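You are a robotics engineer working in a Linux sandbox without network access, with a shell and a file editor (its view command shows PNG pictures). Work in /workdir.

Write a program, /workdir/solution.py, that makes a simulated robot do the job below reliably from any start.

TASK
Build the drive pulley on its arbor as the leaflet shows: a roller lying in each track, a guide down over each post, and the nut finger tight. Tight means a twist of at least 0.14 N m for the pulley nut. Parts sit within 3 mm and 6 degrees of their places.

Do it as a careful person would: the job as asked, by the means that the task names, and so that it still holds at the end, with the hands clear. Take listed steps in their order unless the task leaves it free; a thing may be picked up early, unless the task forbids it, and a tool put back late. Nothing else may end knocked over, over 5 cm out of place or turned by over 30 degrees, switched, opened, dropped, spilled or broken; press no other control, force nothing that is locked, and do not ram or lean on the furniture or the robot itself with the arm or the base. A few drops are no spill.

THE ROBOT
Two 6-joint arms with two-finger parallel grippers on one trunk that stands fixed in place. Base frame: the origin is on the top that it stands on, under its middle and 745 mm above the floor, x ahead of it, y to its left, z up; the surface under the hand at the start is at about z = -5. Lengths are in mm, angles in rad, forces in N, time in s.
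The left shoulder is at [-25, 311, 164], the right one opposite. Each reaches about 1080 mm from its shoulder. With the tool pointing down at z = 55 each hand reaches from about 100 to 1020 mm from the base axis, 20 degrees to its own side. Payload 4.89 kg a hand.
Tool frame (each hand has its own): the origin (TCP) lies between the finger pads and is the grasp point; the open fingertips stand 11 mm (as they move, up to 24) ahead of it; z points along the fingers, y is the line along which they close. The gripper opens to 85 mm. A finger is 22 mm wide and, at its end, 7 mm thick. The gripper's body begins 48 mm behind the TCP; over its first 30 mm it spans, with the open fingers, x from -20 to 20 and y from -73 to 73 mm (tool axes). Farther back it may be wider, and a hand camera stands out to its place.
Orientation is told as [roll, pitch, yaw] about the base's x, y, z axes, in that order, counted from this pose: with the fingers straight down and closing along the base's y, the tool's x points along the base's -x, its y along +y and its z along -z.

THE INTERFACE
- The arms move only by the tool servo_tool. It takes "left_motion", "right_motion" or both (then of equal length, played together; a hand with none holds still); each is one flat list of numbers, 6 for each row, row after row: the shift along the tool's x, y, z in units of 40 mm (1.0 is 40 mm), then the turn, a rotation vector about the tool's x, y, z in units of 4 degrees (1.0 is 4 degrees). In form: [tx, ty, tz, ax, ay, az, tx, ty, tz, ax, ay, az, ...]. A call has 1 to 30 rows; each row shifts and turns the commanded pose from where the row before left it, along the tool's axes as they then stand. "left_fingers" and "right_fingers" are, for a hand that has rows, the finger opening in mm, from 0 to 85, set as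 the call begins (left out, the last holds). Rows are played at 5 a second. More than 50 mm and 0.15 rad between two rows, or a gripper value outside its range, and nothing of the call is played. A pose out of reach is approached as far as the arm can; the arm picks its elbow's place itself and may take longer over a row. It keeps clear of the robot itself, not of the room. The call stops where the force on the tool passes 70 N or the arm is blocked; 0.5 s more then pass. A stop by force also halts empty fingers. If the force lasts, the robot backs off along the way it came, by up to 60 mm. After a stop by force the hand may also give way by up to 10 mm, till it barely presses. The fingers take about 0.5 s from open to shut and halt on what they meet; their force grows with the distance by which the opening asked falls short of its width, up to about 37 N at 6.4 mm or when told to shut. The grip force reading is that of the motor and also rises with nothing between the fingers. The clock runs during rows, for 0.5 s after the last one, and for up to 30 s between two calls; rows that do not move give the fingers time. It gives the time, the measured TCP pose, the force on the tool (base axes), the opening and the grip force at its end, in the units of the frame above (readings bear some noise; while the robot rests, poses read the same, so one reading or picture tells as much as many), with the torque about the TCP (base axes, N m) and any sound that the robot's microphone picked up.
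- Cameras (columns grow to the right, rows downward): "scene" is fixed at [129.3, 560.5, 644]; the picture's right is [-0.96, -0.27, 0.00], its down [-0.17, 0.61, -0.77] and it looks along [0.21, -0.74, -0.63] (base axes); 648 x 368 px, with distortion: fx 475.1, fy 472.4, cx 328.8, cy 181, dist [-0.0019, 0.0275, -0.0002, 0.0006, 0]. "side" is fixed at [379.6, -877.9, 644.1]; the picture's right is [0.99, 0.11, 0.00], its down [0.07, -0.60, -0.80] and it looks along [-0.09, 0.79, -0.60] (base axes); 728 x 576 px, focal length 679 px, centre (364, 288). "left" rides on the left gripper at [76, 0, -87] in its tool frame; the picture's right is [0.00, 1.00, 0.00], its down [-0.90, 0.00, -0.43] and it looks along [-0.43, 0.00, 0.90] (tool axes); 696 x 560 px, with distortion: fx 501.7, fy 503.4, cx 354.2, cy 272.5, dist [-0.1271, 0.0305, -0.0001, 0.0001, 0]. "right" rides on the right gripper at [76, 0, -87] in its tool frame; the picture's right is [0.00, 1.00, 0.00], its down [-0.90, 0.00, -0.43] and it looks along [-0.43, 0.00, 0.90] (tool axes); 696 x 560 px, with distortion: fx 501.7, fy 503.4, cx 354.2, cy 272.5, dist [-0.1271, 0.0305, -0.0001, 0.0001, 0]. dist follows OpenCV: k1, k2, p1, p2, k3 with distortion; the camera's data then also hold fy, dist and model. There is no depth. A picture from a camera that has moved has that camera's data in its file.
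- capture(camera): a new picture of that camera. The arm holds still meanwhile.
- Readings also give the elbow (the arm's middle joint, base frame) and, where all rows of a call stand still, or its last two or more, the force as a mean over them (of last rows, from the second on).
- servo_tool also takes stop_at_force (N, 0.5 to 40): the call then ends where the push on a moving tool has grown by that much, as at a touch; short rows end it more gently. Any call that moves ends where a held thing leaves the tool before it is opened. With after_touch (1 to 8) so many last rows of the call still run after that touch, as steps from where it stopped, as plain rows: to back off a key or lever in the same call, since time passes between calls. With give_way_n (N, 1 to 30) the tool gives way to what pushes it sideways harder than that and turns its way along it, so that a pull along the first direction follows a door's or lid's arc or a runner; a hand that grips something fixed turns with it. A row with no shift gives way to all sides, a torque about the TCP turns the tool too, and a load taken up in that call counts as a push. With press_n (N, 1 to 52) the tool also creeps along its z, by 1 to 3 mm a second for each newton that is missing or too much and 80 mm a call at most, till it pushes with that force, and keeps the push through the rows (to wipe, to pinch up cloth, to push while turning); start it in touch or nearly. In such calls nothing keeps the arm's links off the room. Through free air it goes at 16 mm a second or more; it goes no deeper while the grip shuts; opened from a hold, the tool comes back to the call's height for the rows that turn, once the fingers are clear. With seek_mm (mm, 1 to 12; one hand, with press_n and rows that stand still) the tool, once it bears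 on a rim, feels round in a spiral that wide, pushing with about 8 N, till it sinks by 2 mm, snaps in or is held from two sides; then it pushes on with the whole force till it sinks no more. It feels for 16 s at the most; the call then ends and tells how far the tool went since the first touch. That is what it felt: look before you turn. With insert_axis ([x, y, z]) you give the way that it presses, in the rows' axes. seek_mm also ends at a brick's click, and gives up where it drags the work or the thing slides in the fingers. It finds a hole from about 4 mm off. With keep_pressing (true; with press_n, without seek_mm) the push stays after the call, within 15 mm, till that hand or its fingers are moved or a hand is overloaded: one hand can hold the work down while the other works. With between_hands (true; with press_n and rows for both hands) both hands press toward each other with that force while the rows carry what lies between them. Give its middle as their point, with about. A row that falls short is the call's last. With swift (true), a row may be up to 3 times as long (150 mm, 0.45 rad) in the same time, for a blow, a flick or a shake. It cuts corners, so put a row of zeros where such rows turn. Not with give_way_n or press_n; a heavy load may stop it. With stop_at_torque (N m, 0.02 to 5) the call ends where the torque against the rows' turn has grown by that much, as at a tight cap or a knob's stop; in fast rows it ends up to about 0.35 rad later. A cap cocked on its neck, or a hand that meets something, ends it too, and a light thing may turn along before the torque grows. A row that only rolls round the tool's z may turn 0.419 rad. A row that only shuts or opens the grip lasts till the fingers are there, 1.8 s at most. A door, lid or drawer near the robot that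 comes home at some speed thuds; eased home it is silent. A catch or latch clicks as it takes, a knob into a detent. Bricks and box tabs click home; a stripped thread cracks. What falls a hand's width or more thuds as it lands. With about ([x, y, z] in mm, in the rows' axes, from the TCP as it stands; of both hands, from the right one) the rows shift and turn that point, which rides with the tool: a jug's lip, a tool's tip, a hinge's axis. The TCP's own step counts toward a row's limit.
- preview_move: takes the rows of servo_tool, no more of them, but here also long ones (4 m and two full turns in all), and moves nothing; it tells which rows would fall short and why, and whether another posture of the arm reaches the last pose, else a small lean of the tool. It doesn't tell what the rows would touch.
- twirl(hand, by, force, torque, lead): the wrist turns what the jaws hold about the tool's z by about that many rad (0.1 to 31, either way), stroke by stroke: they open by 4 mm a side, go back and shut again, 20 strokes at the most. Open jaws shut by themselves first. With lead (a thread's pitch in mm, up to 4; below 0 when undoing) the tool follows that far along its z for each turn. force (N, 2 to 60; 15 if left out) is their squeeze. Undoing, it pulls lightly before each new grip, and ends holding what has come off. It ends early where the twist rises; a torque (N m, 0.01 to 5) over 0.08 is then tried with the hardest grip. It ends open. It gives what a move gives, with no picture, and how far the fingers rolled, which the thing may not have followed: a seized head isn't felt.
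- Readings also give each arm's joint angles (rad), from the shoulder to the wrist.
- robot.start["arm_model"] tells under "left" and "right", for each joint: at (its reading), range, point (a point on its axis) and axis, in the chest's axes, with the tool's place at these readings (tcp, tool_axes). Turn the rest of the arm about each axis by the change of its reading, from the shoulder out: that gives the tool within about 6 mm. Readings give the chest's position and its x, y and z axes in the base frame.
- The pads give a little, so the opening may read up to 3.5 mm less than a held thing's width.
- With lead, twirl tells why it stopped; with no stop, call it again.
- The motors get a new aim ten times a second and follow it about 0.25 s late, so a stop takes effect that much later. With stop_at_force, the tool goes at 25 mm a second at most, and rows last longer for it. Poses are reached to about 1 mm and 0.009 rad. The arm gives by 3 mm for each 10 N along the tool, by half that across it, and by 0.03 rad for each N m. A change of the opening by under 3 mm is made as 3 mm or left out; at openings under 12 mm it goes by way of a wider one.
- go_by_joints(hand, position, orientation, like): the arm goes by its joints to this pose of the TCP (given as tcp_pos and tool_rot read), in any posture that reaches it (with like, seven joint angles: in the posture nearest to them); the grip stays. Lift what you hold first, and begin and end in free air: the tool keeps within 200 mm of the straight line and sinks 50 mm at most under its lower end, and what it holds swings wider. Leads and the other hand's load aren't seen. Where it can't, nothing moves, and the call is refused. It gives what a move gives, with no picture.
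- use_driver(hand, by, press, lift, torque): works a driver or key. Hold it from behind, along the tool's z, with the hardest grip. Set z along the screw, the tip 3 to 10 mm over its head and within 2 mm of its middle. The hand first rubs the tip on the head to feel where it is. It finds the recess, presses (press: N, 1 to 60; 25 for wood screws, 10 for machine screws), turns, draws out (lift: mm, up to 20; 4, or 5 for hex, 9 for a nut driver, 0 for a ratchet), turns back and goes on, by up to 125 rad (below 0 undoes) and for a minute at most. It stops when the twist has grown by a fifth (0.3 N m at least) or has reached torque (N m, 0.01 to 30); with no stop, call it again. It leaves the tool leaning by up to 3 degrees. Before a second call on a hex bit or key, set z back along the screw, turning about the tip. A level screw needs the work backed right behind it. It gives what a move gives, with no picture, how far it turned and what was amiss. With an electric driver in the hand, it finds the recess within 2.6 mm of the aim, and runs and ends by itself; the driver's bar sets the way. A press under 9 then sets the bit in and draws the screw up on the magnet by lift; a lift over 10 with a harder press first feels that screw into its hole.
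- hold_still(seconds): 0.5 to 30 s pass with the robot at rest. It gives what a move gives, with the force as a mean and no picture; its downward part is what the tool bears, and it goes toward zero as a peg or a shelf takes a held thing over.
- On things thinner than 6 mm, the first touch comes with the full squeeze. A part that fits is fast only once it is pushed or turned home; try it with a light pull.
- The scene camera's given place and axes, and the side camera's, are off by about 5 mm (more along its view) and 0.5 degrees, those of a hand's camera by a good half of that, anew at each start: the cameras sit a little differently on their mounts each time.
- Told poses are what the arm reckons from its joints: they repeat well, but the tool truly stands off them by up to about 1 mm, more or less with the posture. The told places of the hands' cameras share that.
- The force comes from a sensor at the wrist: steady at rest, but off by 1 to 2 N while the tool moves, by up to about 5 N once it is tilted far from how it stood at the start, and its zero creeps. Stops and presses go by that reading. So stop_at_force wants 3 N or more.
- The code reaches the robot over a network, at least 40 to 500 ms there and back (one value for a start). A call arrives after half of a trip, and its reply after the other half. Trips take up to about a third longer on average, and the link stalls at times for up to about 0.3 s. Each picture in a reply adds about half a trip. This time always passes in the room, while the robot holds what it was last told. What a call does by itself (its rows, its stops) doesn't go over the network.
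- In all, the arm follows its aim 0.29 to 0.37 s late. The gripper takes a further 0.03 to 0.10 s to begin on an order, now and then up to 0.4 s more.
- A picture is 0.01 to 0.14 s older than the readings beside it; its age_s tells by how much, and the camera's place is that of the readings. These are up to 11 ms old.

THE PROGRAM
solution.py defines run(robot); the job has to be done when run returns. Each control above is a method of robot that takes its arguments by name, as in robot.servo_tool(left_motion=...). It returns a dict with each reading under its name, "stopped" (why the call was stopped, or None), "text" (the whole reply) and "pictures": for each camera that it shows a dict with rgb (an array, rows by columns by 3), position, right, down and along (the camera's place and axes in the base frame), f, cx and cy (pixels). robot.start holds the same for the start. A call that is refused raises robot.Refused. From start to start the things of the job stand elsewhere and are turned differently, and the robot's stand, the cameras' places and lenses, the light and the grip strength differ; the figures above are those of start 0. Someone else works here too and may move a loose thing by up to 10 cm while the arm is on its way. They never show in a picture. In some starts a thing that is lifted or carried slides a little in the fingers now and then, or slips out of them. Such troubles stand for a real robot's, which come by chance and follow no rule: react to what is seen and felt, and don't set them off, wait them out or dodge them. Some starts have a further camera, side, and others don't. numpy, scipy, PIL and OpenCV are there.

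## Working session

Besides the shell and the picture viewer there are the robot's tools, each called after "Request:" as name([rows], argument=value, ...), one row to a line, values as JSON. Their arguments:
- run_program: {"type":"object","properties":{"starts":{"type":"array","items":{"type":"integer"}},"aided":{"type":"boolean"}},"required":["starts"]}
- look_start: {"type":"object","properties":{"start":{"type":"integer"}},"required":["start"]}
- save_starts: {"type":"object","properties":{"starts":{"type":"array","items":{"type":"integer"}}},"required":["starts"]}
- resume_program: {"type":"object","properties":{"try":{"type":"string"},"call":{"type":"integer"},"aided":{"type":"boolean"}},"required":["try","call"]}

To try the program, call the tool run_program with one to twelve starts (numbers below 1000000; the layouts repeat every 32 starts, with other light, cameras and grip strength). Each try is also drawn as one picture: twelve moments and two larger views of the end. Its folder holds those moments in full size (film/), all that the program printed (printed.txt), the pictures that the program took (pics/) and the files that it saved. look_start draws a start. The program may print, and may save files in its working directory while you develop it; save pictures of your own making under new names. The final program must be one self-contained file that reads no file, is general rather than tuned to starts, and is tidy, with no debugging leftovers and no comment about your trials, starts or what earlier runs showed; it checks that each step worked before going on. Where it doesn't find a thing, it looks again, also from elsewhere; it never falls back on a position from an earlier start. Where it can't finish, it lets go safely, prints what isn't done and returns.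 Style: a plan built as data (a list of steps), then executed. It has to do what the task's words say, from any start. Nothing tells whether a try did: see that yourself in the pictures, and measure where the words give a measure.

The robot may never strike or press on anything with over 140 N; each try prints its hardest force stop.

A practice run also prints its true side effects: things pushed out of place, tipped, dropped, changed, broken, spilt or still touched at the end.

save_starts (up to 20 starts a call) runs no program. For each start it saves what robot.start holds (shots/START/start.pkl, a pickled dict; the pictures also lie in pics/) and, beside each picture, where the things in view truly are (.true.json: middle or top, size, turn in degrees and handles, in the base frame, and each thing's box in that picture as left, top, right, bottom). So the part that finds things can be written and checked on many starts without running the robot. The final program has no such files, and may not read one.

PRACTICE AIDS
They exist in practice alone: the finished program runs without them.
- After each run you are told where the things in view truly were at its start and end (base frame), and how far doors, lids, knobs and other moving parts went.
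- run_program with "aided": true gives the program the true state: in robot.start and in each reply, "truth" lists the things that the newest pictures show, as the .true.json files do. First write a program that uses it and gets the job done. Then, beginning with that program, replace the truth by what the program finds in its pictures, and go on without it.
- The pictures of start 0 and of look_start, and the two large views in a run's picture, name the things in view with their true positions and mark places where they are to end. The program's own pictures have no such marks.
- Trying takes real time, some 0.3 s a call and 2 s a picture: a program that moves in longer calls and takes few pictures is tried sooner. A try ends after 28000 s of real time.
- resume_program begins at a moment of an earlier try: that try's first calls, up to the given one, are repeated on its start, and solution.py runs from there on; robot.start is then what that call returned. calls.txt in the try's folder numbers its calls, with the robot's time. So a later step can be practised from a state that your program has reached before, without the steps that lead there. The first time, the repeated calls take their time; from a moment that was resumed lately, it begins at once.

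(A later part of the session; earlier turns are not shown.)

```bash
cd /workdir; cat src/10_geom.py src/60_bench.py
```

```text
import itertools
from dataclasses import dataclass, field
from functools import cache, cached_property

import cv2
import numpy as np
from scipy import ndimage
from scipy.spatial.transform import Rotation

X, Y, Z = np.eye(3)
PI = np.pi


# ---------------------------------------------------------------- poses

def turn(vector):
    """The rotation matrix of a rotation vector."""
    return cv2.Rodrigues(np.asarray(vector, float))[0]


def turn_of(matrix):
    """The rotation vector of a rotation matrix."""
    return Rotation.from_matrix(matrix).as_rotvec()


def pose(position=(0, 0, 0), axes=None):
    result = np.eye(4)
    result[:3, 3] = position
    if axes is not None:
        result[:3, :3] = axes
    return result


def inverse(frame):
    return pose(-frame[:3, 3] @ frame[:3, :3], frame[:3, :3].T)


def shifted(frame, offset):
    return pose(offset) @ frame


def nudged(frame, twist):
    """Shifts a frame and turns it about its origin."""
    return pose(frame[:3, 3] + twist[:3], turn(twist[3:]) @ frame[:3, :3])


def spun(angle):
    return pose(axes=turn(Z * angle))


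def carry_points(frame, points):
    return points @ frame[:3, :3].T + frame[:3, 3]


def local_points(frame, points):
    return (points - frame[:3, 3]) @ frame[:3, :3]


def length(vectors):
    return np.linalg.norm(vectors, axis=-1)


def unit(vectors):
    return vectors / np.maximum(length(vectors), 1e-9)[..., None]


def heading(vector):
    return np.arctan2(vector[1], vector[0])


def wrapped(angle):
    return (angle + PI) % (2 * PI) - PI


# ---------------------------------------------------------------- shapes

def circle(radius, corners=48, at=(0, 0), phase=0.0):
    angles = phase + np.arange(corners) * 2 * PI / corners
    return np.c_[np.cos(angles), np.sin(angles)] * radius + at


def rectangle(x0, x1, y0, y1):
    return np.array([[x0, y0], [x1, y0], [x1, y1], [x0, y1]], float)


class Slab:
    """An outline (anticlockwise), repeated round z or with a round bore, drawn out between two heights."""

    def __init__(self, outline, low, high, bore=0.0, copies=1, frame=None, rims=(True, True)):
        outlines = [np.asarray(outline, float) @ spun(k * 2 * PI / copies)[:2, :2].T for k in range(copies)]
        self.loops = outlines + ([circle(bore)[::-1]] if bore else [])
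        self.low, self.high, self.rims = low, high, rims
        self.frame = pose() if frame is None else frame
        self.walls = [carry_points(self.frame, np.array([np.c_[loop, np.full(len(loop), z)] for z in (low, high)]))
                      for loop in self.loops]
        self.hull = np.hstack(self.walls[:copies]).reshape(-1, 3)
        span = np.ptp(np.vstack(outlines), axis=0)
        border = 0.3 * span.max() + 5
        self.cell = (span.max() + 2 * border) / 500
        self.corner = np.vstack(outlines).min(0) - border
        inside = np.zeros(((span + 2 * border) / self.cell).astype(int)[::-1] + 1, np.uint8)
        drawn = [np.round((loop - self.corner) / self.cell * 16).astype(np.int32) for loop in self.loops]
        cv2.fillPoly(inside, drawn, 1, shift=4)
        self.field = self.cell * (cv2.distanceTransform(1 - inside, cv2.DIST_L2, 5)
                                  - cv2.distanceTransform(inside, cv2.DIST_L2, 5) + inside)

    def distance(self, points):
        """Signed distances of points from the surface."""
        points = local_points(self.frame, points)
        cells = (points[..., :2] - self.corner) / self.cell
        kept = np.clip(cells, 0, np.array(self.field.shape[::-1]) - 1)
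        index = np.rint(kept).astype(int)
        across = self.field[index[..., 1], index[..., 0]] + length(cells - kept) * self.cell
        along = np.maximum(self.low - points[..., 2], points[..., 2] - self.high)
        return np.where((across > 0) & (along > 0), np.hypot(across, along), np.maximum(across, along))

    def edges(self, eye, spacing):
        """Points and tangents on the edges that face the eye."""
        eye = local_points(self.frame, eye)
        points, tangents = [np.zeros((0, 3))], [np.zeros((0, 3))]
        for loop in self.loops:
            sides = np.roll(loop, -1, 0) - loop
            ways = unit(sides)
            facing = np.sum(ways[:, ::-1] * [1, -1] * (eye[:2] - loop), 1) > 0
            ends = np.cumsum(length(sides))
            steps = np.arange(spacing / 2, ends[-1], spacing)
            side = np.searchsorted(ends, steps)
            flat = loop[side] + sides[side] - ways[side] * (ends[side] - steps)[:, None]
            faces = (self.low, eye[2] < self.low), (self.high, eye[2] > self.high)
            for height, face_shows in itertools.compress(faces, self.rims):
                shown = facing[side] | face_shows
                points.append(np.c_[flat, np.full(len(flat), height)][shown])
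                tangents.append(np.c_[ways[side], np.zeros(len(flat))][shown])
            heights = np.arange(self.low + spacing / 2, self.high, spacing)
            for corner in loop[facing != np.roll(facing, 1)]:
                points.append(np.c_[np.tile(corner, (len(heights), 1)), heights])
                tangents.append(np.tile(Z, (len(heights), 1)))
        return carry_points(self.frame, np.vstack(points)), np.vstack(tangents) @ self.frame[:3, :3].T


class Wire:
    """A run of edges through some corners, and its mirror image across y."""

    def __init__(self, *corners):
        self.sides = [(start * flip, end * flip) for start, end in itertools.pairwise(np.array(corners, float))
                      for flip in ([1, 1, 1], [1, -1, 1])]

    def edges(self, eye, spacing):
        steps = [(start + unit(end - start) * step, unit(end - start)) for start, end in self.sides
                 for step in np.arange(spacing / 2, length(end - start), spacing)]
        return np.reshape(steps, (-1, 2, 3)).swapaxes(0, 1)


def post(radius, low, high, bore=0.0, rims=(False, True)):
    return Slab(circle(radius), low, high, bore, rims=rims)


def slotted(back, half_width):
    """A guide's outline: its slot opens towards +x."""
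    side = np.array([[back, -half_width], [8, -half_width], [8, -3], [-0.4, -3]])
    return np.vstack([side, side[::-1] * [1, -1]])


def notched_disc():
    """The ramp plate's outline: one of its three notches opens towards +x."""
    edge = np.arcsin(7.9 / 51)
    arc = np.linspace(edge, 2 * PI / 3 - edge, 24)
    third = np.vstack([[[36, -7.9], [36, 7.9]], 51 * np.c_[np.cos(arc), np.sin(arc)]])
    return np.vstack([third @ turn(Z * k * 2 * PI / 3)[:2, :2].T for k in range(3)])


@dataclass(eq=False)
class Kind:
    """What is known of a sort of thing. Its z axis is its own axis, pointing up in the finished pulley."""
    name: str
    colour: str
    slabs: list
    folds: int                                     # symmetry about z; 0 if it is round
    filling: list = field(default_factory=list)    # solid too, but with no edges to be relied on
    topples: tuple = ()                            # the turns that lay it on another side
    wires: tuple = ()                              # further edges

    def __post_init__(self):
        self.hull = np.vstack([slab.hull for slab in self.slabs + self.filling])
        self.radius = length(self.hull).max()

    def distance(self, points):
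        return np.min([slab.distance(points) for slab in self.slabs + self.filling], axis=0)


BOARD, RAIL_TOP = 8.0, 18.0
COLLAR_TOP, SHOULDER, ARBOR_TIP = 31.0, 79.5, 97.5
THREAD_PITCH = 1.75
TRACK_FLOOR, WEDGE_TOP, HUB_TOP, PLATE_THICKNESS = 13.5, 24.0, 27.4, 2.5
WEDGE = [[18.1, 0], [49.1, -17.9], [51.5, -9], [52.3, 0], [51.5, 9], [49.1, 17.9]]
SIDEWAYS = pose(axes=turn(X * PI / 2))
TOP_ONLY = (False, True)
ON_SIDE, PROPPED, LEANING = Y * PI / 2, Y * 1.2, Y * 0.75

ARBOR = Kind("arbor", "orange",
             [Slab(rectangle(-55, 55, -65, 65), 0, BOARD), post(20, 15, COLLAR_TOP),
              post(7, COLLAR_TOP, SHOULDER, rims=(False, False)), post(5, 95, ARBOR_TIP)], 2,
             [post(25, BOARD, 11), post(22, 11, 15), post(5.5, SHOULDER, 95)]
             + [Slab(circle(5.8, 12, (45, y)), BOARD, 12, copies=2) for y in (-55, 55)])
LEAFLET = Kind("leaflet", "light",
               [Slab([[-97, 0], [97, 0], [97, 3], [60, 265], [55, 265]], -210, 210, frame=SIDEWAYS)], 1)
ROLLER_BOARD = Kind("roller board", "yellow", [Slab(rectangle(-55, 55, -90, 90), 0, BOARD)], 2,
                    [Slab(rectangle(-40, 40, -67, 67), BOARD, 10)])
RING_BOARD = Kind("ring board", "yellow", [Slab(rectangle(-35, 35, -95, 95), 0, BOARD)], 2)
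RAIL = Kind("rail", "yellow", [Slab(rectangle(-30, 30, -4, 4), BOARD, RAIL_TOP)], 2)
SPACER = Kind("black spacer ring", "dark", [Slab(circle(19), -1.5, 1.5, 7.5)], 0)
BUSH = Kind("steel bush", "grey", [Slab(circle(11), -17.2, 17.2, 7.5)], 0, topples=(ON_SIDE, PROPPED, LEANING))
HALF = Kind("pulley half", "light",
            [Slab(circle(57), 10.5, 14, 15), post(55.55, 14, 28.4, 52.2), Slab(circle(17.5), 0, HUB_TOP, 11.45),
             Slab(WEDGE, 23.5, 23.9, copies=6, rims=TOP_ONLY),
             Slab(rectangle(42.1, 55.55, -2.45, 2.45), 24, 41.5, copies=3, rims=TOP_ONLY)], 3,
            [post(38, 5, TRACK_FLOOR, 11.6), Slab(WEDGE, TRACK_FLOOR, WEDGE_TOP, copies=6)])
ROLLER = Kind("roller weight", "red", [Slab(circle(10), -8.5, 8.5)], 0, topples=(ON_SIDE, PROPPED, LEANING))
PLATE = Kind("ramp plate", "yellow",
             [Slab(notched_disc(), 0, PLATE_THICKNESS, 7.4), post(13.3, PLATE_THICKNESS, 12.3, 7.4)], 3)
GUIDE = Kind("nylon guide", "white", [], 1,
             [Slab(slotted(-8, 10), 0.2, 8.5), Slab(slotted(-4.6, 7.2), -7, 3), Slab(slotted(-3.6, 6.2), -8.5, -4)],
             (*(sign * turned for sign in (1, -1) for turned in (X * PI / 2, X * 1.2, ON_SIDE)), -Y * 1.15, X * PI),
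             (Wire((-8, 0, 8.5), (-8, 10, 8.5), (8, 10, 8.5), (8, 3, 8.5), (-0.4, 3, 8.5), (-0.4, 0, 8.5)),
              Wire((8, 3, 8.5), (8, 3, -7), (8, 4.2, -8.5), (8, 6.2, -8.5), (8, 7.2, -7), (8, 7.2, 0), (8, 10, 0)),
              Wire((8, 10, 8.5), (8, 10, 0), (-8, 10, 0), (-8, 0, 0)), Wire((-8, 10, 8.5), (-8, 10, 0)),
              Wire((-4.6, 7.2, 0), (-4.6, 7.2, -7)), Wire((8, 6.2, -8.5), (-3.6, 6.2, -8.5), (-3.6, 0, -8.5))))
WASHER = Kind("pulley washer", "grey", [Slab(circle(14), -1.25, 1.25, 6.5)], 0)
NUT = Kind("pulley nut", "dark", [Slab(circle(10.97, 6, phase=PI / 6), -6, 6, 6.2)], 6, topples=(ON_SIDE, LEANING))


@dataclass(eq=False)
class Thing:
    kind: Kind
    frame: np.ndarray
    score: float = 0.0      # how well it matched its picture
    seat: object = None     # where it has been fitted

    @property
    def place(self):
        return self.frame[:3, 3]

    @property
    def top(self):
        return carry_points(self.frame, self.kind.hull)[:, 2].max()

    @property
    def foot(self):
        return carry_points(self.frame, self.kind.hull)[:, 2].min()

    def distance(self, points):
        return self.kind.distance(local_points(self.frame, points))

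    def overlaps(self, other):
        """Whether the two take up much the same patch of the table."""
        patches = [cv2.convexHull(np.float32(carry_points(thing.frame, thing.kind.hull)[:, :2]))
                   for thing in (self, other)]
        return cv2.intersectConvexConvex(*patches)[0] > 0.3 * min(map(cv2.contourArea, patches))


# ---------------------------------------------------------------- keeping track of the table

FAR, NEAR = 470.0, 250.0
LARGE_PARTS, SMALL_PARTS = (HALF, PLATE), (SPACER, BUSH, ROLLER, GUIDE, WASHER, NUT)
FIRST_LOOKS = [(320, -60), (300, -280), (300, 200), (520, -150), (520, 150)]                   # in the base frame
OVERVIEW = [(0, 0), (130, -300), (-150, -280), (-200, 0), (-150, 280), (130, 300), (170, 0)]    # in the arbor's frame
CALIBRATION = [(-1.5, 0.0, 235), (-0.5, -0.3, 235), (0.0, 0.44, 420), (0.5, 0.75, 235), (1.5, 0.0, 235)]
WALL_BEHIND_ARBOR = 500.0
CROWDING = 100.0


class Bench(Rig):
    """Finds out, and keeps track of, what lies where."""

    def __init__(self, robot):
        super().__init__(robot)
        self.astray = {}    # the kinds of which a part has got away, and over which spot
        self.tried = []     # the tool's poses in all grasps so far

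    def one(self, kind):
        """The surest thing of a kind; the one on the arbor, if there is one."""
        return max((thing for thing in self.things if thing.kind is kind), default=None,
                   key=lambda thing: (bool(thing.seat), thing.score))

    def loose(self, *kinds):
        return [thing for thing in self.things if thing.kind in kinds and not thing.seat]

    def neighbours(self, thing):
        return [other for other in self.things if other is not thing and other.kind is not LEAFLET
                and length(other.place - thing.place) < other.kind.radius + thing.kind.radius + 40]

    def beside_arbor(self, x, y):
        return carry_points(self.one(ARBOR).frame, np.array([x, y, 0.0]))

    def off_axis(self, places):
        return length((places - self.one(ARBOR).place)[..., :2])

    def find_arbor(self):
        views = [self.snap(arm) for arm in self.arms]
        if max(view.colours["mat"][view.open].mean() for view in views) < 0.03:
            raise Setback("neither hand is over the work table", np.inf)
        for arm in self.arms:
            self.move(arm, line(arm.tool, shifted(arm.tool, Z * max(3, 400 - arm.tool[2, 3]))))
        for x, y in FIRST_LOOKS:
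            view = self.look_at(np.array([x, y, self.table]), FAR)
            for arbor in recognise([ARBOR], view, self.table, []) if view else []:
                around = view.project(carry_points(arbor.frame, np.c_[circle(95), np.zeros(48)]))
                if arbor.score > 0.5 and view.at(view.colours["mat"], around).mean() > 0.35:
                    arbor.frame = arbor.frame @ spun(PI * (arbor.frame[0, 0] < 0))
                    self.things.append(arbor)
                    return
        raise Setback("the arbor was not found")

    def find_surroundings(self):
        arbor, views = self.one(ARBOR), []
        self.wall = arbor.frame[:3, 0], arbor.frame[:3, 0] @ arbor.place + WALL_BEHIND_ARBOR
        for y in (-170, 170, 0, -330, 330):
            views += filter(None, [self.look_at(self.beside_arbor(200, y), FAR)])
            leaflet = find_leaflet(views, arbor) if len(views) > 1 else None
            if leaflet:
                self.things.append(leaflet)
                self.unseen_up_to = 50.0
                return
        raise Setback("the leaflet's stand was not found, so the hands cannot keep clear of it")

    def calibrate(self):
        """Measures the arbor and the mounts of the hand cameras together, from several sides."""
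        arbor = self.one(ARBOR)
        for arm in (self.other(self.active), self.active):
            facing = heading(arbor.place - arm.base)
            views = [self.look_at(arbor.place + 25 * Z, distance, [arm], turn(Z * (facing + yaw)) @ FINGERS_DOWN
                                  @ turn(Y * tilt)) for yaw, tilt, distance in CALIBRATION]
            views = list(filter(None, views))
            if len(views) < 4:
                continue
            measured = arbor
            for reach in (20, 10, 5, 3, 1):
                measured = fit(measured, views, UPRIGHT, reach, arm=arm)
            if np.median([evidence(measured, view, []).all_round for view in views]) < 0.62:
                continue
            if not self.calibrated:
                arbor.frame, self.table = measured.frame, measured.place[2]
            self.calibrated.append(arm)
        if not self.calibrated:
            raise Setback("the hand cameras could not be calibrated on the arbor")

    def survey(self):
        views = [self.look_at(self.beside_arbor(x, y), FAR) for x, y in OVERVIEW]
        views, standing = list(filter(None, views)), list(self.things)
        boards = [board for view in views for board in recognise((RING_BOARD, ROLLER_BOARD), view, self.table, standing)]
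        for board in sorted(boards, key=lambda board: -board.score):
            if board.score > 0.5 and not self.one(board.kind):
                self.things.append(board)
        for view in views:
            self.study(view)
        self.unseen_up_to = 0.0

    def study(self, view):
        """Brings what is known of the loose parts up to date with a picture. Gives those that it shows."""
        shown = []
        for kinds in (LARGE_PARTS, SMALL_PARTS):
            known = self.loose(*kinds)
            hiders = [thing for thing in self.things if thing not in self.loose(*kinds, *SMALL_PARTS, RAIL)]
            seen = recognise(kinds, view, self.table, hiders) + self.strays(kinds, view, hiders)
            for old in known:
                rivals = [new for new in seen if new.overlaps(old)]
                if self.in_plain_sight(old, view) or any(new.score > old.score for new in rivals):
                    self.things.remove(old)
                else:
                    seen = [new for new in seen if new not in rivals]
            self.things += seen
            shown += seen
        return shown

    def strays(self, kinds, view, hiders):
        """The parts that got away and lie on the pulley."""
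        half, plate, found = self.one(HALF), self.one(PLATE), []
        for kind in set(self.astray).intersection(kinds, SMALL_PARTS) if half and half.seat else []:
            level = plate.place[2] + PLATE_THICKNESS if plate and plate.seat else half.place[2] + WEDGE_TOP
            fitted = [thing for thing in hiders if thing.kind is kind]
            found += recognise([kind], view, level, hiders, view.silhouette([half]) & ~view.silhouette(fitted))
        return found

    def in_plain_sight(self, thing, view):
        if length(thing.place - view.eye) > 1.3 * NEAR:
            return False
        hull = carry_points(thing.frame, thing.kind.hull)
        free = view.open & (view.relief(self.neighbours(thing)) < thing.top + 3)
        return view.at(free, view.project(hull)).mean() > 0.75

    def round_arbor(self, *kinds):
        """Yields the loose things of these kinds that lie on the pulley or close by it."""
        return self.seek(kinds, [(self.beside_arbor(0, 0), 1.1 * NEAR)] * 3, CROWDING)

    def anywhere(self, kind):
        """Yields the loose things of a kind, looking for them ever farther afield."""
        places = sorted(grid(np.arange(-340, 341, 170), np.arange(-600, 601, 200), [0]), key=length)
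        looks = [(self.beside_arbor(x, y), FAR) for x, y in OVERVIEW]
        if kind in self.astray:
            yield from self.round_arbor(kind)
            looks.insert(0, (self.astray[kind], 1.2 * NEAR))
        yield from self.seek([kind], looks + [(self.beside_arbor(x, y), 1.2 * NEAR) for x, y, _ in places])

    def seek(self, kinds, looks, radius=np.inf):
        """Yields loose things of these kinds within a radius of the arbor, the surest first, each with a close
        picture of it. Whenever it knows of no more, it takes the next of the looks."""
        eyes, examined = [], []
        while True:
            fresh = [thing for thing in self.loose(*kinds) if self.off_axis(thing.place) < radius
                     and sum(length(thing.place - place) < 12 for place in examined) < 2]
            if fresh:
                target = max(fresh, key=lambda thing: thing.score)
                examined.append(target.place)
                view = self.look_at(target.place, NEAR, unlike=eyes[-1:], spot=min(target.kind.radius + 4, 40))
            elif looks:
                view = self.look_at(*looks.pop(0), unlike=eyes[-2:])
            else:
                return
            if view:
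                eyes.append(view.eye)
                for thing in self.study(view):
                    if fresh and thing.kind in kinds and length(thing.place - target.place) < 25:
                        yield thing, view
```

```bash
cd /workdir; cat src/70_hands.py
```

```text
# ---------------------------------------------------------------- picking and placing

@dataclass
class Grip:
    """How the fingers take a kind of part, in its own frame."""
    closings: list       # (direction, width) in which it is held to be fitted
    tips: np.ndarray     # where the middle between the fingertips is then
    others: list = field(default_factory=list)    # further closings, good for moving it on the table
    reversible: bool = True
    leans: tuple = (0.0,)    # leaning lets a corner of each finger dip into a gap
    asides: tuple = (0.0,)   # how far off the middle of the pads it may be held
    down: tuple = (0, 0, -1)


def around(count, width, phase=0.0):
    return [(np.r_[way, 0], width) for way in circle(1, count, phase=phase)]


GRIPS = {
    SPACER: Grip(around(24, 38), -2.5 * Z, asides=(0, -6.5, 6.5)),
    BUSH: Grip(around(24, 22), 0 * Z),
    HALF: Grip(around(6, 35, PI / 6), 23.3 * Z, reversible=False, leans=(-0.55, 0.55)),
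    ROLLER: Grip([(Z, 17), (-Z, 17)], 4 * Y - 3.3 * X, around(24, 20), down=(1, 0, 0)),
    PLATE: Grip(around(12, 26.6), 4.2 * Z, reversible=False),
    GUIDE: Grip(around(2, 20, PI / 2), 2 * Z, around(2, 16), reversible=False),
    WASHER: Grip(around(24, 28), -4 * Z, asides=(0, -6.5, 6.5)),
    NUT: Grip(around(6, 19), -2.8 * Z, around(6, 21, PI / 6)),
}
HOVER = 50.0
TOUCH = 5.0


@dataclass
class Grasp:
    arm: Arm
    frame: np.ndarray    # of the tool, in the thing's frame
    width: float
    cost: float
    hold: np.ndarray     # the thing's frame in the tool's, once its symmetry has been made use of
    down: np.ndarray     # the side of the thing, so held, on which it can be set down
    fitting: bool        # whether it can go onto the arbor so
    opening: float = WIDE_OPEN


def pinch(closing, approach, width, tips):
    """The tool's frame with the middle of its fingertips at a point."""
    return pose(tips - approach * fingertip(width), np.array([np.cross(closing, approach), closing, approach]).T)


def backed_off(tool, distance):
    return shifted(tool, -distance * tool[:3, 2])


def tilted_approaches(thing, closing, tilts):
    """Directions across a closing, in the thing's frame, tilted from the steepest."""
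    down = -thing.frame[2, :3]
    if abs(down @ closing) > 0.72:
        return []
    return [turn(closing * tilt) @ unit(down - closing * (down @ closing)) for tilt in tilts]


def slant(thing, direction):
    """The angle between straight down and a direction in the thing's frame."""
    return np.arccos(np.clip(-thing.frame[2, :3] @ direction, -1, 1))


def fitting_grasps(arm, thing):
    """The grasps in which a part can go onto the arbor."""
    grip = GRIPS[thing.kind]
    straight, guises = np.array(grip.down, float), [pose(), pose(axes=turn(PI * X))][:1 + grip.reversible]
    if thing.kind is ROLLER:
        rolls = [spun(heading(way)) for way in tilted_approaches(thing, Z, np.arange(-3, 4) * 0.25)]
        guises = [roll @ guise for roll in rolls for guise in guises]
    for guise, (closing, width), lean, aside in itertools.product(guises, grip.closings, grip.leans, grip.asides):
        tips = grip.tips + (11 * lean + aside) * np.cross(closing, straight)
        tool = pinch(closing, turn(closing * lean) @ straight, width, tips)
        if slant(thing, (guise @ tool)[:3, 2]) < 0.85:
            cost = 4 * slant(thing, guise[:3, :3] @ straight) + 0.6 * abs(aside)
            yield Grasp(arm, guise @ tool, width, cost, inverse(tool), straight, True)


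def shifting_grasps(arm, thing):
    """The grasps in which a part can be set down on a free spot, turned nearer to the way it is fitted."""
    grip = GRIPS[thing.kind]
    for closing, width in grip.closings + grip.others if thing.kind.topples else []:
        for approach in tilted_approaches(thing, closing, (-0.95, -0.8, -0.65, -0.4, -0.2, 0, 0.2, 0.4, 0.65, 0.8, 0.95)):
            if thing.kind is ROLLER:
                sides = [(unit(approach * [1, 1, 0]), 0)] if abs(approach[2]) < 0.95 else []
            else:
                sides = [(-Z, 0), (Z, 0)][:1 + grip.reversible]
            if thing.kind is GUIDE:
                sides += [(side, 12) for side, _ in around(4, 0)]
            across = np.cross(closing, approach)
            flat_sided = thing.kind is GUIDE or max(abs(closing[2]), abs(across[2])) > 0.9
            asides = (0, -6.5, 6.5, -11.5, 11.5)[:5 if flat_sided else 3]
            for down, still_to_do in sides + [(unit(np.cross(closing, np.cross(closing, thing.frame[2, :3]))), 24)]:
                last_tilt = np.arccos(np.clip(down @ approach, -1, 1))
                if last_tilt > 1.0 or abs(down @ closing) > 0.1:
                    continue
                cost = (10 + still_to_do + 3 * slant(thing, approach) ** 2 + 3 * last_tilt ** 2
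                        + 10 * abs(thing.frame[2, :3] @ closing))
                for depth, aside in itertools.product((4.5, 1.5, -1.0), asides):
                    tool = pinch(closing, approach, width, depth * approach + aside * across)
                    yield Grasp(arm, tool, width, cost + 0.2 * (4.5 - depth) ** 2 + 0.6 * abs(aside), inverse(tool),
                                down, False)


def standing_on(kind, down, place):
    """A frame in which a thing stands at a place with a direction of its own pointing down."""
    axes = Rotation.align_vectors([-Z], [down])[0].as_matrix()
    return pose(place - Z * (kind.hull @ axes[2]).min(), axes)


class Hands(Bench):
    """Takes parts up and sets them down."""

    def grasps(self, thing, goals):
        """Yields the grasps for which there is room, here and in one of the thing's goals, the best first."""
        grasps = [grasp for arm in self.calibrated for sort in (fitting_grasps, shifting_grasps)
                  for grasp in sort(arm, thing)]
        tried = [tool for tool in self.tried if length(carry_points(tool, 22 * Z) - thing.place) < thing.kind.radius]
        for grasp in grasps:
            arm, tool = grasp.arm, thing.frame @ grasp.frame
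            grasp.cost += 0.25 * abs(arm.posture(tool)[5] - arm.posture(arm.tool)[5]) + 1.0 * (arm is not self.active)
            grasp.cost += sum(2.0 for other in tried if np.linalg.norm((other - tool)[:3, :3]) < 0.6)
        grasps.sort(key=lambda grasp: grasp.cost)
        ready = []
        for grasp in grasps:
            while ready and ready[0].cost < grasp.cost:
                yield ready.pop(0)
            if (not grasp.fitting or not goals or self.leads_to(grasp, goals)) and self.size_up(grasp, thing):
                ready = sorted(ready + [grasp], key=lambda grasp: grasp.cost)
        yield from ready

    def leads_to(self, grasp, goals):
        """Tells whether a goal is within reach; adds to the cost if the camera would not be over the pulley there."""
        tools = np.array(goals[::1 + len(goals) // 12]) @ inverse(grasp.hold)
        rooms = [self.robot_room(grasp.arm, tools @ spun(slack), grasp.width + 10) for slack in (-0.12, 0.12)]
        grasp.cost += 1.5 * (len(goals) == 1 and self.off_axis(carry_points(tools[0], CAMERA_PLACE)) > 80)
        return np.minimum(*rooms).max() > 5

    def size_up(self, grasp, thing):
        """Tells whether there is room for a grasp; chooses its opening, and adds to its cost where it is tight."""
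        arm, tool = grasp.arm, self.grasp_pose(grasp, thing)
        if self.gap_to_things(arm, tool[None], grasp.width, ignore=[thing]) < 0.1:
            return False
        way = np.array([backed_off(tool, back) for back in (0, 3, 7, 12, 20, 32, HOVER)])
        room = self.robot_room(arm, way[[0, -1]], grasp.width + 14).min()
        last = standing_on(thing.kind, grasp.down, Z * self.table) @ grasp.frame
        fall = 0.0 if grasp.fitting else max(0.0, 0.7 - self.gap_to_things(arm, last[None], grasp.width, self.things)[0])
        if room < 0 or fall > 4:
            return False
        lifted = np.array([shifted(step, Z * max(0.0, 3 - self.gap_to_things(arm, way[:1], grasp.width, self.things)[0]))
                           for step in way])
        choices = []
        for spare in (14, 9, 5):
            if self.gap_to_things(arm, way, grasp.width + spare, ignore=[thing]).min() > 0.2:
                gap = self.gap_to_things(arm, lifted, grasp.width + spare, ignore=[thing]).min()
                choices.append((min(gap, 2.8, spare / 2 - 1) + 0.02 * spare, spare))
        if not choices:
            return False
        ease, spare = max(choices)
        sight = np.linspace(thing.place, carry_points(way[-1], CAMERA_PLACE), 30)[2:]
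        hidden = any(other.distance(sight).min() < 8 for other in self.neighbours(thing))
        grasp.opening = grasp.width + spare
        grasp.cost += 1.5 * (3.1 - ease + fall) + 0.1 * max(0.0, 15 - room) + 2 * hidden
        return bool(self.stands_for(arm, way[[0, -1]], grasp.opening))

    def grasp_pose(self, grasp, thing):
        """The tool's pose for a grasp; for a ring that is off its rail, that from which it feels its way."""
        tool = thing.frame @ grasp.frame
        return backed_off(tool, 0.5 - GRIPS[thing.kind].tips[2]) if self.off_its_rail(thing) else tool

    def off_its_rail(self, thing):
        return thing.kind in RINGS and (abs(thing.foot - self.table - RAIL_TOP) > 5 or abs(thing.frame[2, 2]) < 0.99)

    def settled(self, thing):
        """The thing, stood square if it nearly is."""
        up = thing.frame[2, :3]
        squares = [X, Y, Z, -X, -Y, -Z] + ([unit(up * [1, 1, 0])] if thing.kind.folds == 0 else [])
        square = max(squares, key=lambda way: way @ up)
        if square @ up > np.cos(0.1):
            thing.frame = thing.frame @ pose(axes=turn(np.cross(square, up)))
        return thing

    def note_rail(self, ring):
        board = self.one(RING_BOARD)
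        if board and board.distance(ring.place) < 15 and all(rail.distance(ring.place) > 8 for rail in self.loose(RAIL)):
            self.things.append(Thing(RAIL, pose([*ring.place[:2], self.table], board.frame[:3, :3])))

    def examine(self, thing, views):
        """Measures a thing in several pictures. Tells whether they bear it out."""
        others = self.neighbours(thing)
        found = locate(thing, views, others, self.table)
        if found.score > FAIR_MATCH:
            thing.frame = fit(self.settled(found), views, UPRIGHT, 1, others).frame
        return found.score > FAIR_MATCH

    def reach_for(self, thing, views, goals):
        """Hovers over a thing and measures it from there. Gives the grasp, or None if there is none."""
        if thing.kind in self.astray:
            aside = self.look_at(thing.place, 0.8 * NEAR, unlike=[views[0].eye])
            views = views + [aside] if aside else views
            if not self.examine(thing, views):
                return None
        if thing.kind in RINGS and not self.off_its_rail(thing):
            self.note_rail(thing)
        for _ in range(3):
            self.settled(thing)
            for grasp in itertools.islice(self.grasps(thing, goals), 40):
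                tool = self.grasp_pose(grasp, thing)
                if self.travel(grasp.arm, backed_off(tool, HOVER), [tool], grasp.opening):
                    break
            else:
                return None
            self.tried.append(tool)
            views = views + [self.snap(grasp.arm)]
            if not self.examine(thing, views):
                return None
            if self.size_up(grasp, thing) and self.accepts(grasp.arm, [self.grasp_pose(grasp, thing)]):
                return grasp
        return None

    def take(self, thing, grasp):
        arm, tool = grasp.arm, self.grasp_pose(grasp, thing)
        above = backed_off(tool, 30)
        self.move(arm, line(arm.tool, above, 12) + [above], grasp.opening)
        if self.off_its_rail(thing):
            tool = self.feel_for_depth(arm, tool, grasp.width)
        elif self.advance(arm, tool, tool[:3, 2]) > 1.5:
            self.withdraw(arm)
            raise Setback(f"the fingers met something on their way to the {thing.kind.name}")
        self.set_fingers(arm, grasp.width - 7)
        if not -4.5 < arm.opening - grasp.width < 1.5:
            self.let_go(arm, grasp.opening)
            raise Setback(f"the fingers missed the {thing.kind.name}")
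        self.things.remove(thing)
        arm.load = Thing(thing.kind, pose(local_points(arm.tool, thing.place) * [1, 0, 1], grasp.hold[:3, :3]))
        arm.grasp, grasp.width = grasp, arm.opening
        self.play(arm, line(arm.tool, shifted(arm.tool, 30 * Z), 10))
        self.check_hold(arm)

    def feel_for_depth(self, arm, tool, width):
        """Sets the fingertips on what lies below the grasp, and lifts them so that they just clear it when shut."""
        if self.advance(arm, backed_off(tool, -6.5), tool[:3, 2]) > 7:
            self.withdraw(arm)
            raise Setback("the fingers met something too early")
        tool = backed_off(arm.tool, fingertip(width) - fingertip(arm.opening) + 0.3)
        self.move(arm, [backed_off(tool, 3), tool, tool])
        return tool

    def advance(self, arm, goal, way=-Z, force=TOUCH, slow=7.0):
        """Goes to a pose along a line, slowly at the end, unless something is felt. Gives the distance left."""
        distance = way @ (goal - arm.tool)[:3, 3]
        marks = [*np.arange(distance - 2.5, slow + 1, -5), *np.arange(2.3, min(slow, distance - 1), 1.3)[::-1]]
        self.play(arm, [shifted(goal, -mark * way) for mark in marks + [0, 0]], stop_at_force=force)
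        return way @ (goal - arm.tool)[:3, 3]

    def withdraw(self, arm, distance=HOVER, way=None):
        way = -arm.aim[:3, 2] if way is None else way
        self.move(arm, [shifted(arm.aim, back * way) for back in [3, *np.arange(10, distance - 3, 14), distance, distance]])

    def let_go(self, arm, opening, distance=HOVER, way=None):
        arm.load = None
        self.set_fingers(arm, opening)
        self.withdraw(arm, distance, way)

    def check_hold(self, arm):
        if not arm.holds:
            raise Setback(f"the {arm.load.kind.name} slipped out of the fingers")

    def lose(self, thing):
        self.astray[thing.kind] = np.r_[thing.place[:2], self.table]

    def free_hands(self):
        """Sets down what is held, or notes that it fell."""
        for arm in self.arms:
            if arm.holds:
                self.set_down(arm)
            elif arm.load:
                self.lose(arm.held)
                self.let_go(arm, arm.opening, 60, Z)

    def measure_hold(self, arm):
        """Measures how the load sits in the fingers. Gives the picture."""
        self.check_hold(arm)
        view = self.snap(arm)
        closing = arm.tool[:3, 1]
        freedoms = np.diag([3, 0.5, 0.02, 0.001, 0.001, 0.1]) @ np.kron(np.eye(2), [np.cross(closing, Z), closing, Z])
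        held = fit(arm.held, [view], freedoms, 2)
        arm.load.frame = inverse(arm.tool) @ held.frame
        return view

    def free_spots(self, kind, near):
        spots = np.array([self.beside_arbor(x, y) for x, y, _ in grid(range(-120, 150, 30), range(-330, 331, 30), [0])])
        room = np.min([thing.distance(spots + 5 * Z) for thing in self.things] + [length(spots) - 150]
                      + [length((spots - arm.base)[:, :2]) - 200 for arm in self.arms]
                      + [self.off_axis(spots) - 80], axis=0) - kind.radius
        return [spots[k] for k in np.argsort(0.05 * length(spots - near) - np.minimum(room, 70))[:12] if room[k] > 15]

    @staticmethod
    def is_bare(spot, view, load):
        """Whether a picture shows nothing but the mat round a spot."""
        pixels = view.project(spot + grid(range(-24, 25, 3), range(-24, 25, 3), [0]))
        shown = view.at(view.open & ~view.silhouette([load]), pixels)
        return np.sum(view.at(view.colours["mat"], pixels[shown]) < 0.15) < 12

    def set_down(self, arm):
        """Sets the load down on a free spot of the table."""
        kind, down, opening = arm.load.kind, arm.grasp.down, arm.grasp.width + 12
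        for spot in self.free_spots(kind, arm.held.place):
            rests = [nudged(standing_on(kind, down, spot), np.r_[0, 0, 0, Z * k * PI / 8]) for k in range(16)]
            rest = self.carry(arm, rests, HOVER, opening)
            if rest is not None and self.is_bare(spot, self.measure_hold(arm), arm.held):
                tool = rest @ inverse(arm.load.frame)
                self.move(arm, line(arm.tool, shifted(tool, 24 * Z), 15))
                self.advance(arm, shifted(tool, -3.5 * Z), force=4.0, slow=9)
                self.things.append(Thing(kind, arm.held.frame, 1.0))
                self.let_go(arm, opening)
                return
        raise Setback(f"there is no free spot for the {kind.name}")

    def carry(self, arm, frames, height, opening, ignore=()):
        """Brings the load to a height above the handiest of some frames, and gives that, or None."""
        tools = np.array(frames) @ inverse(arm.load.frame)
        raised = pose(Z * height) @ tools
        room = np.minimum(self.robot_room(arm, tools, opening), self.robot_room(arm, raised, opening))
        gaps = np.min([self.gap_to_things(arm, pose(10 * Z) @ tools @ pose(-back * Z), opening, ignore)
                       for back in np.linspace(0, HOVER, 4)], axis=0)
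        spins = arm.posture(tools)[:, 5]
        cost = 0.3 * abs(spins - arm.posture(arm.tool)[5]) + 0.4 * abs(spins) - 0.05 * np.clip(room, 0, 30)
        for k in np.argsort(cost):
            if room[k] > 0 and gaps[k] > 6 and self.travel(arm, raised[k], [tools[k], backed_off(tools[k], HOVER)]):
                return frames[k]
        return None
```

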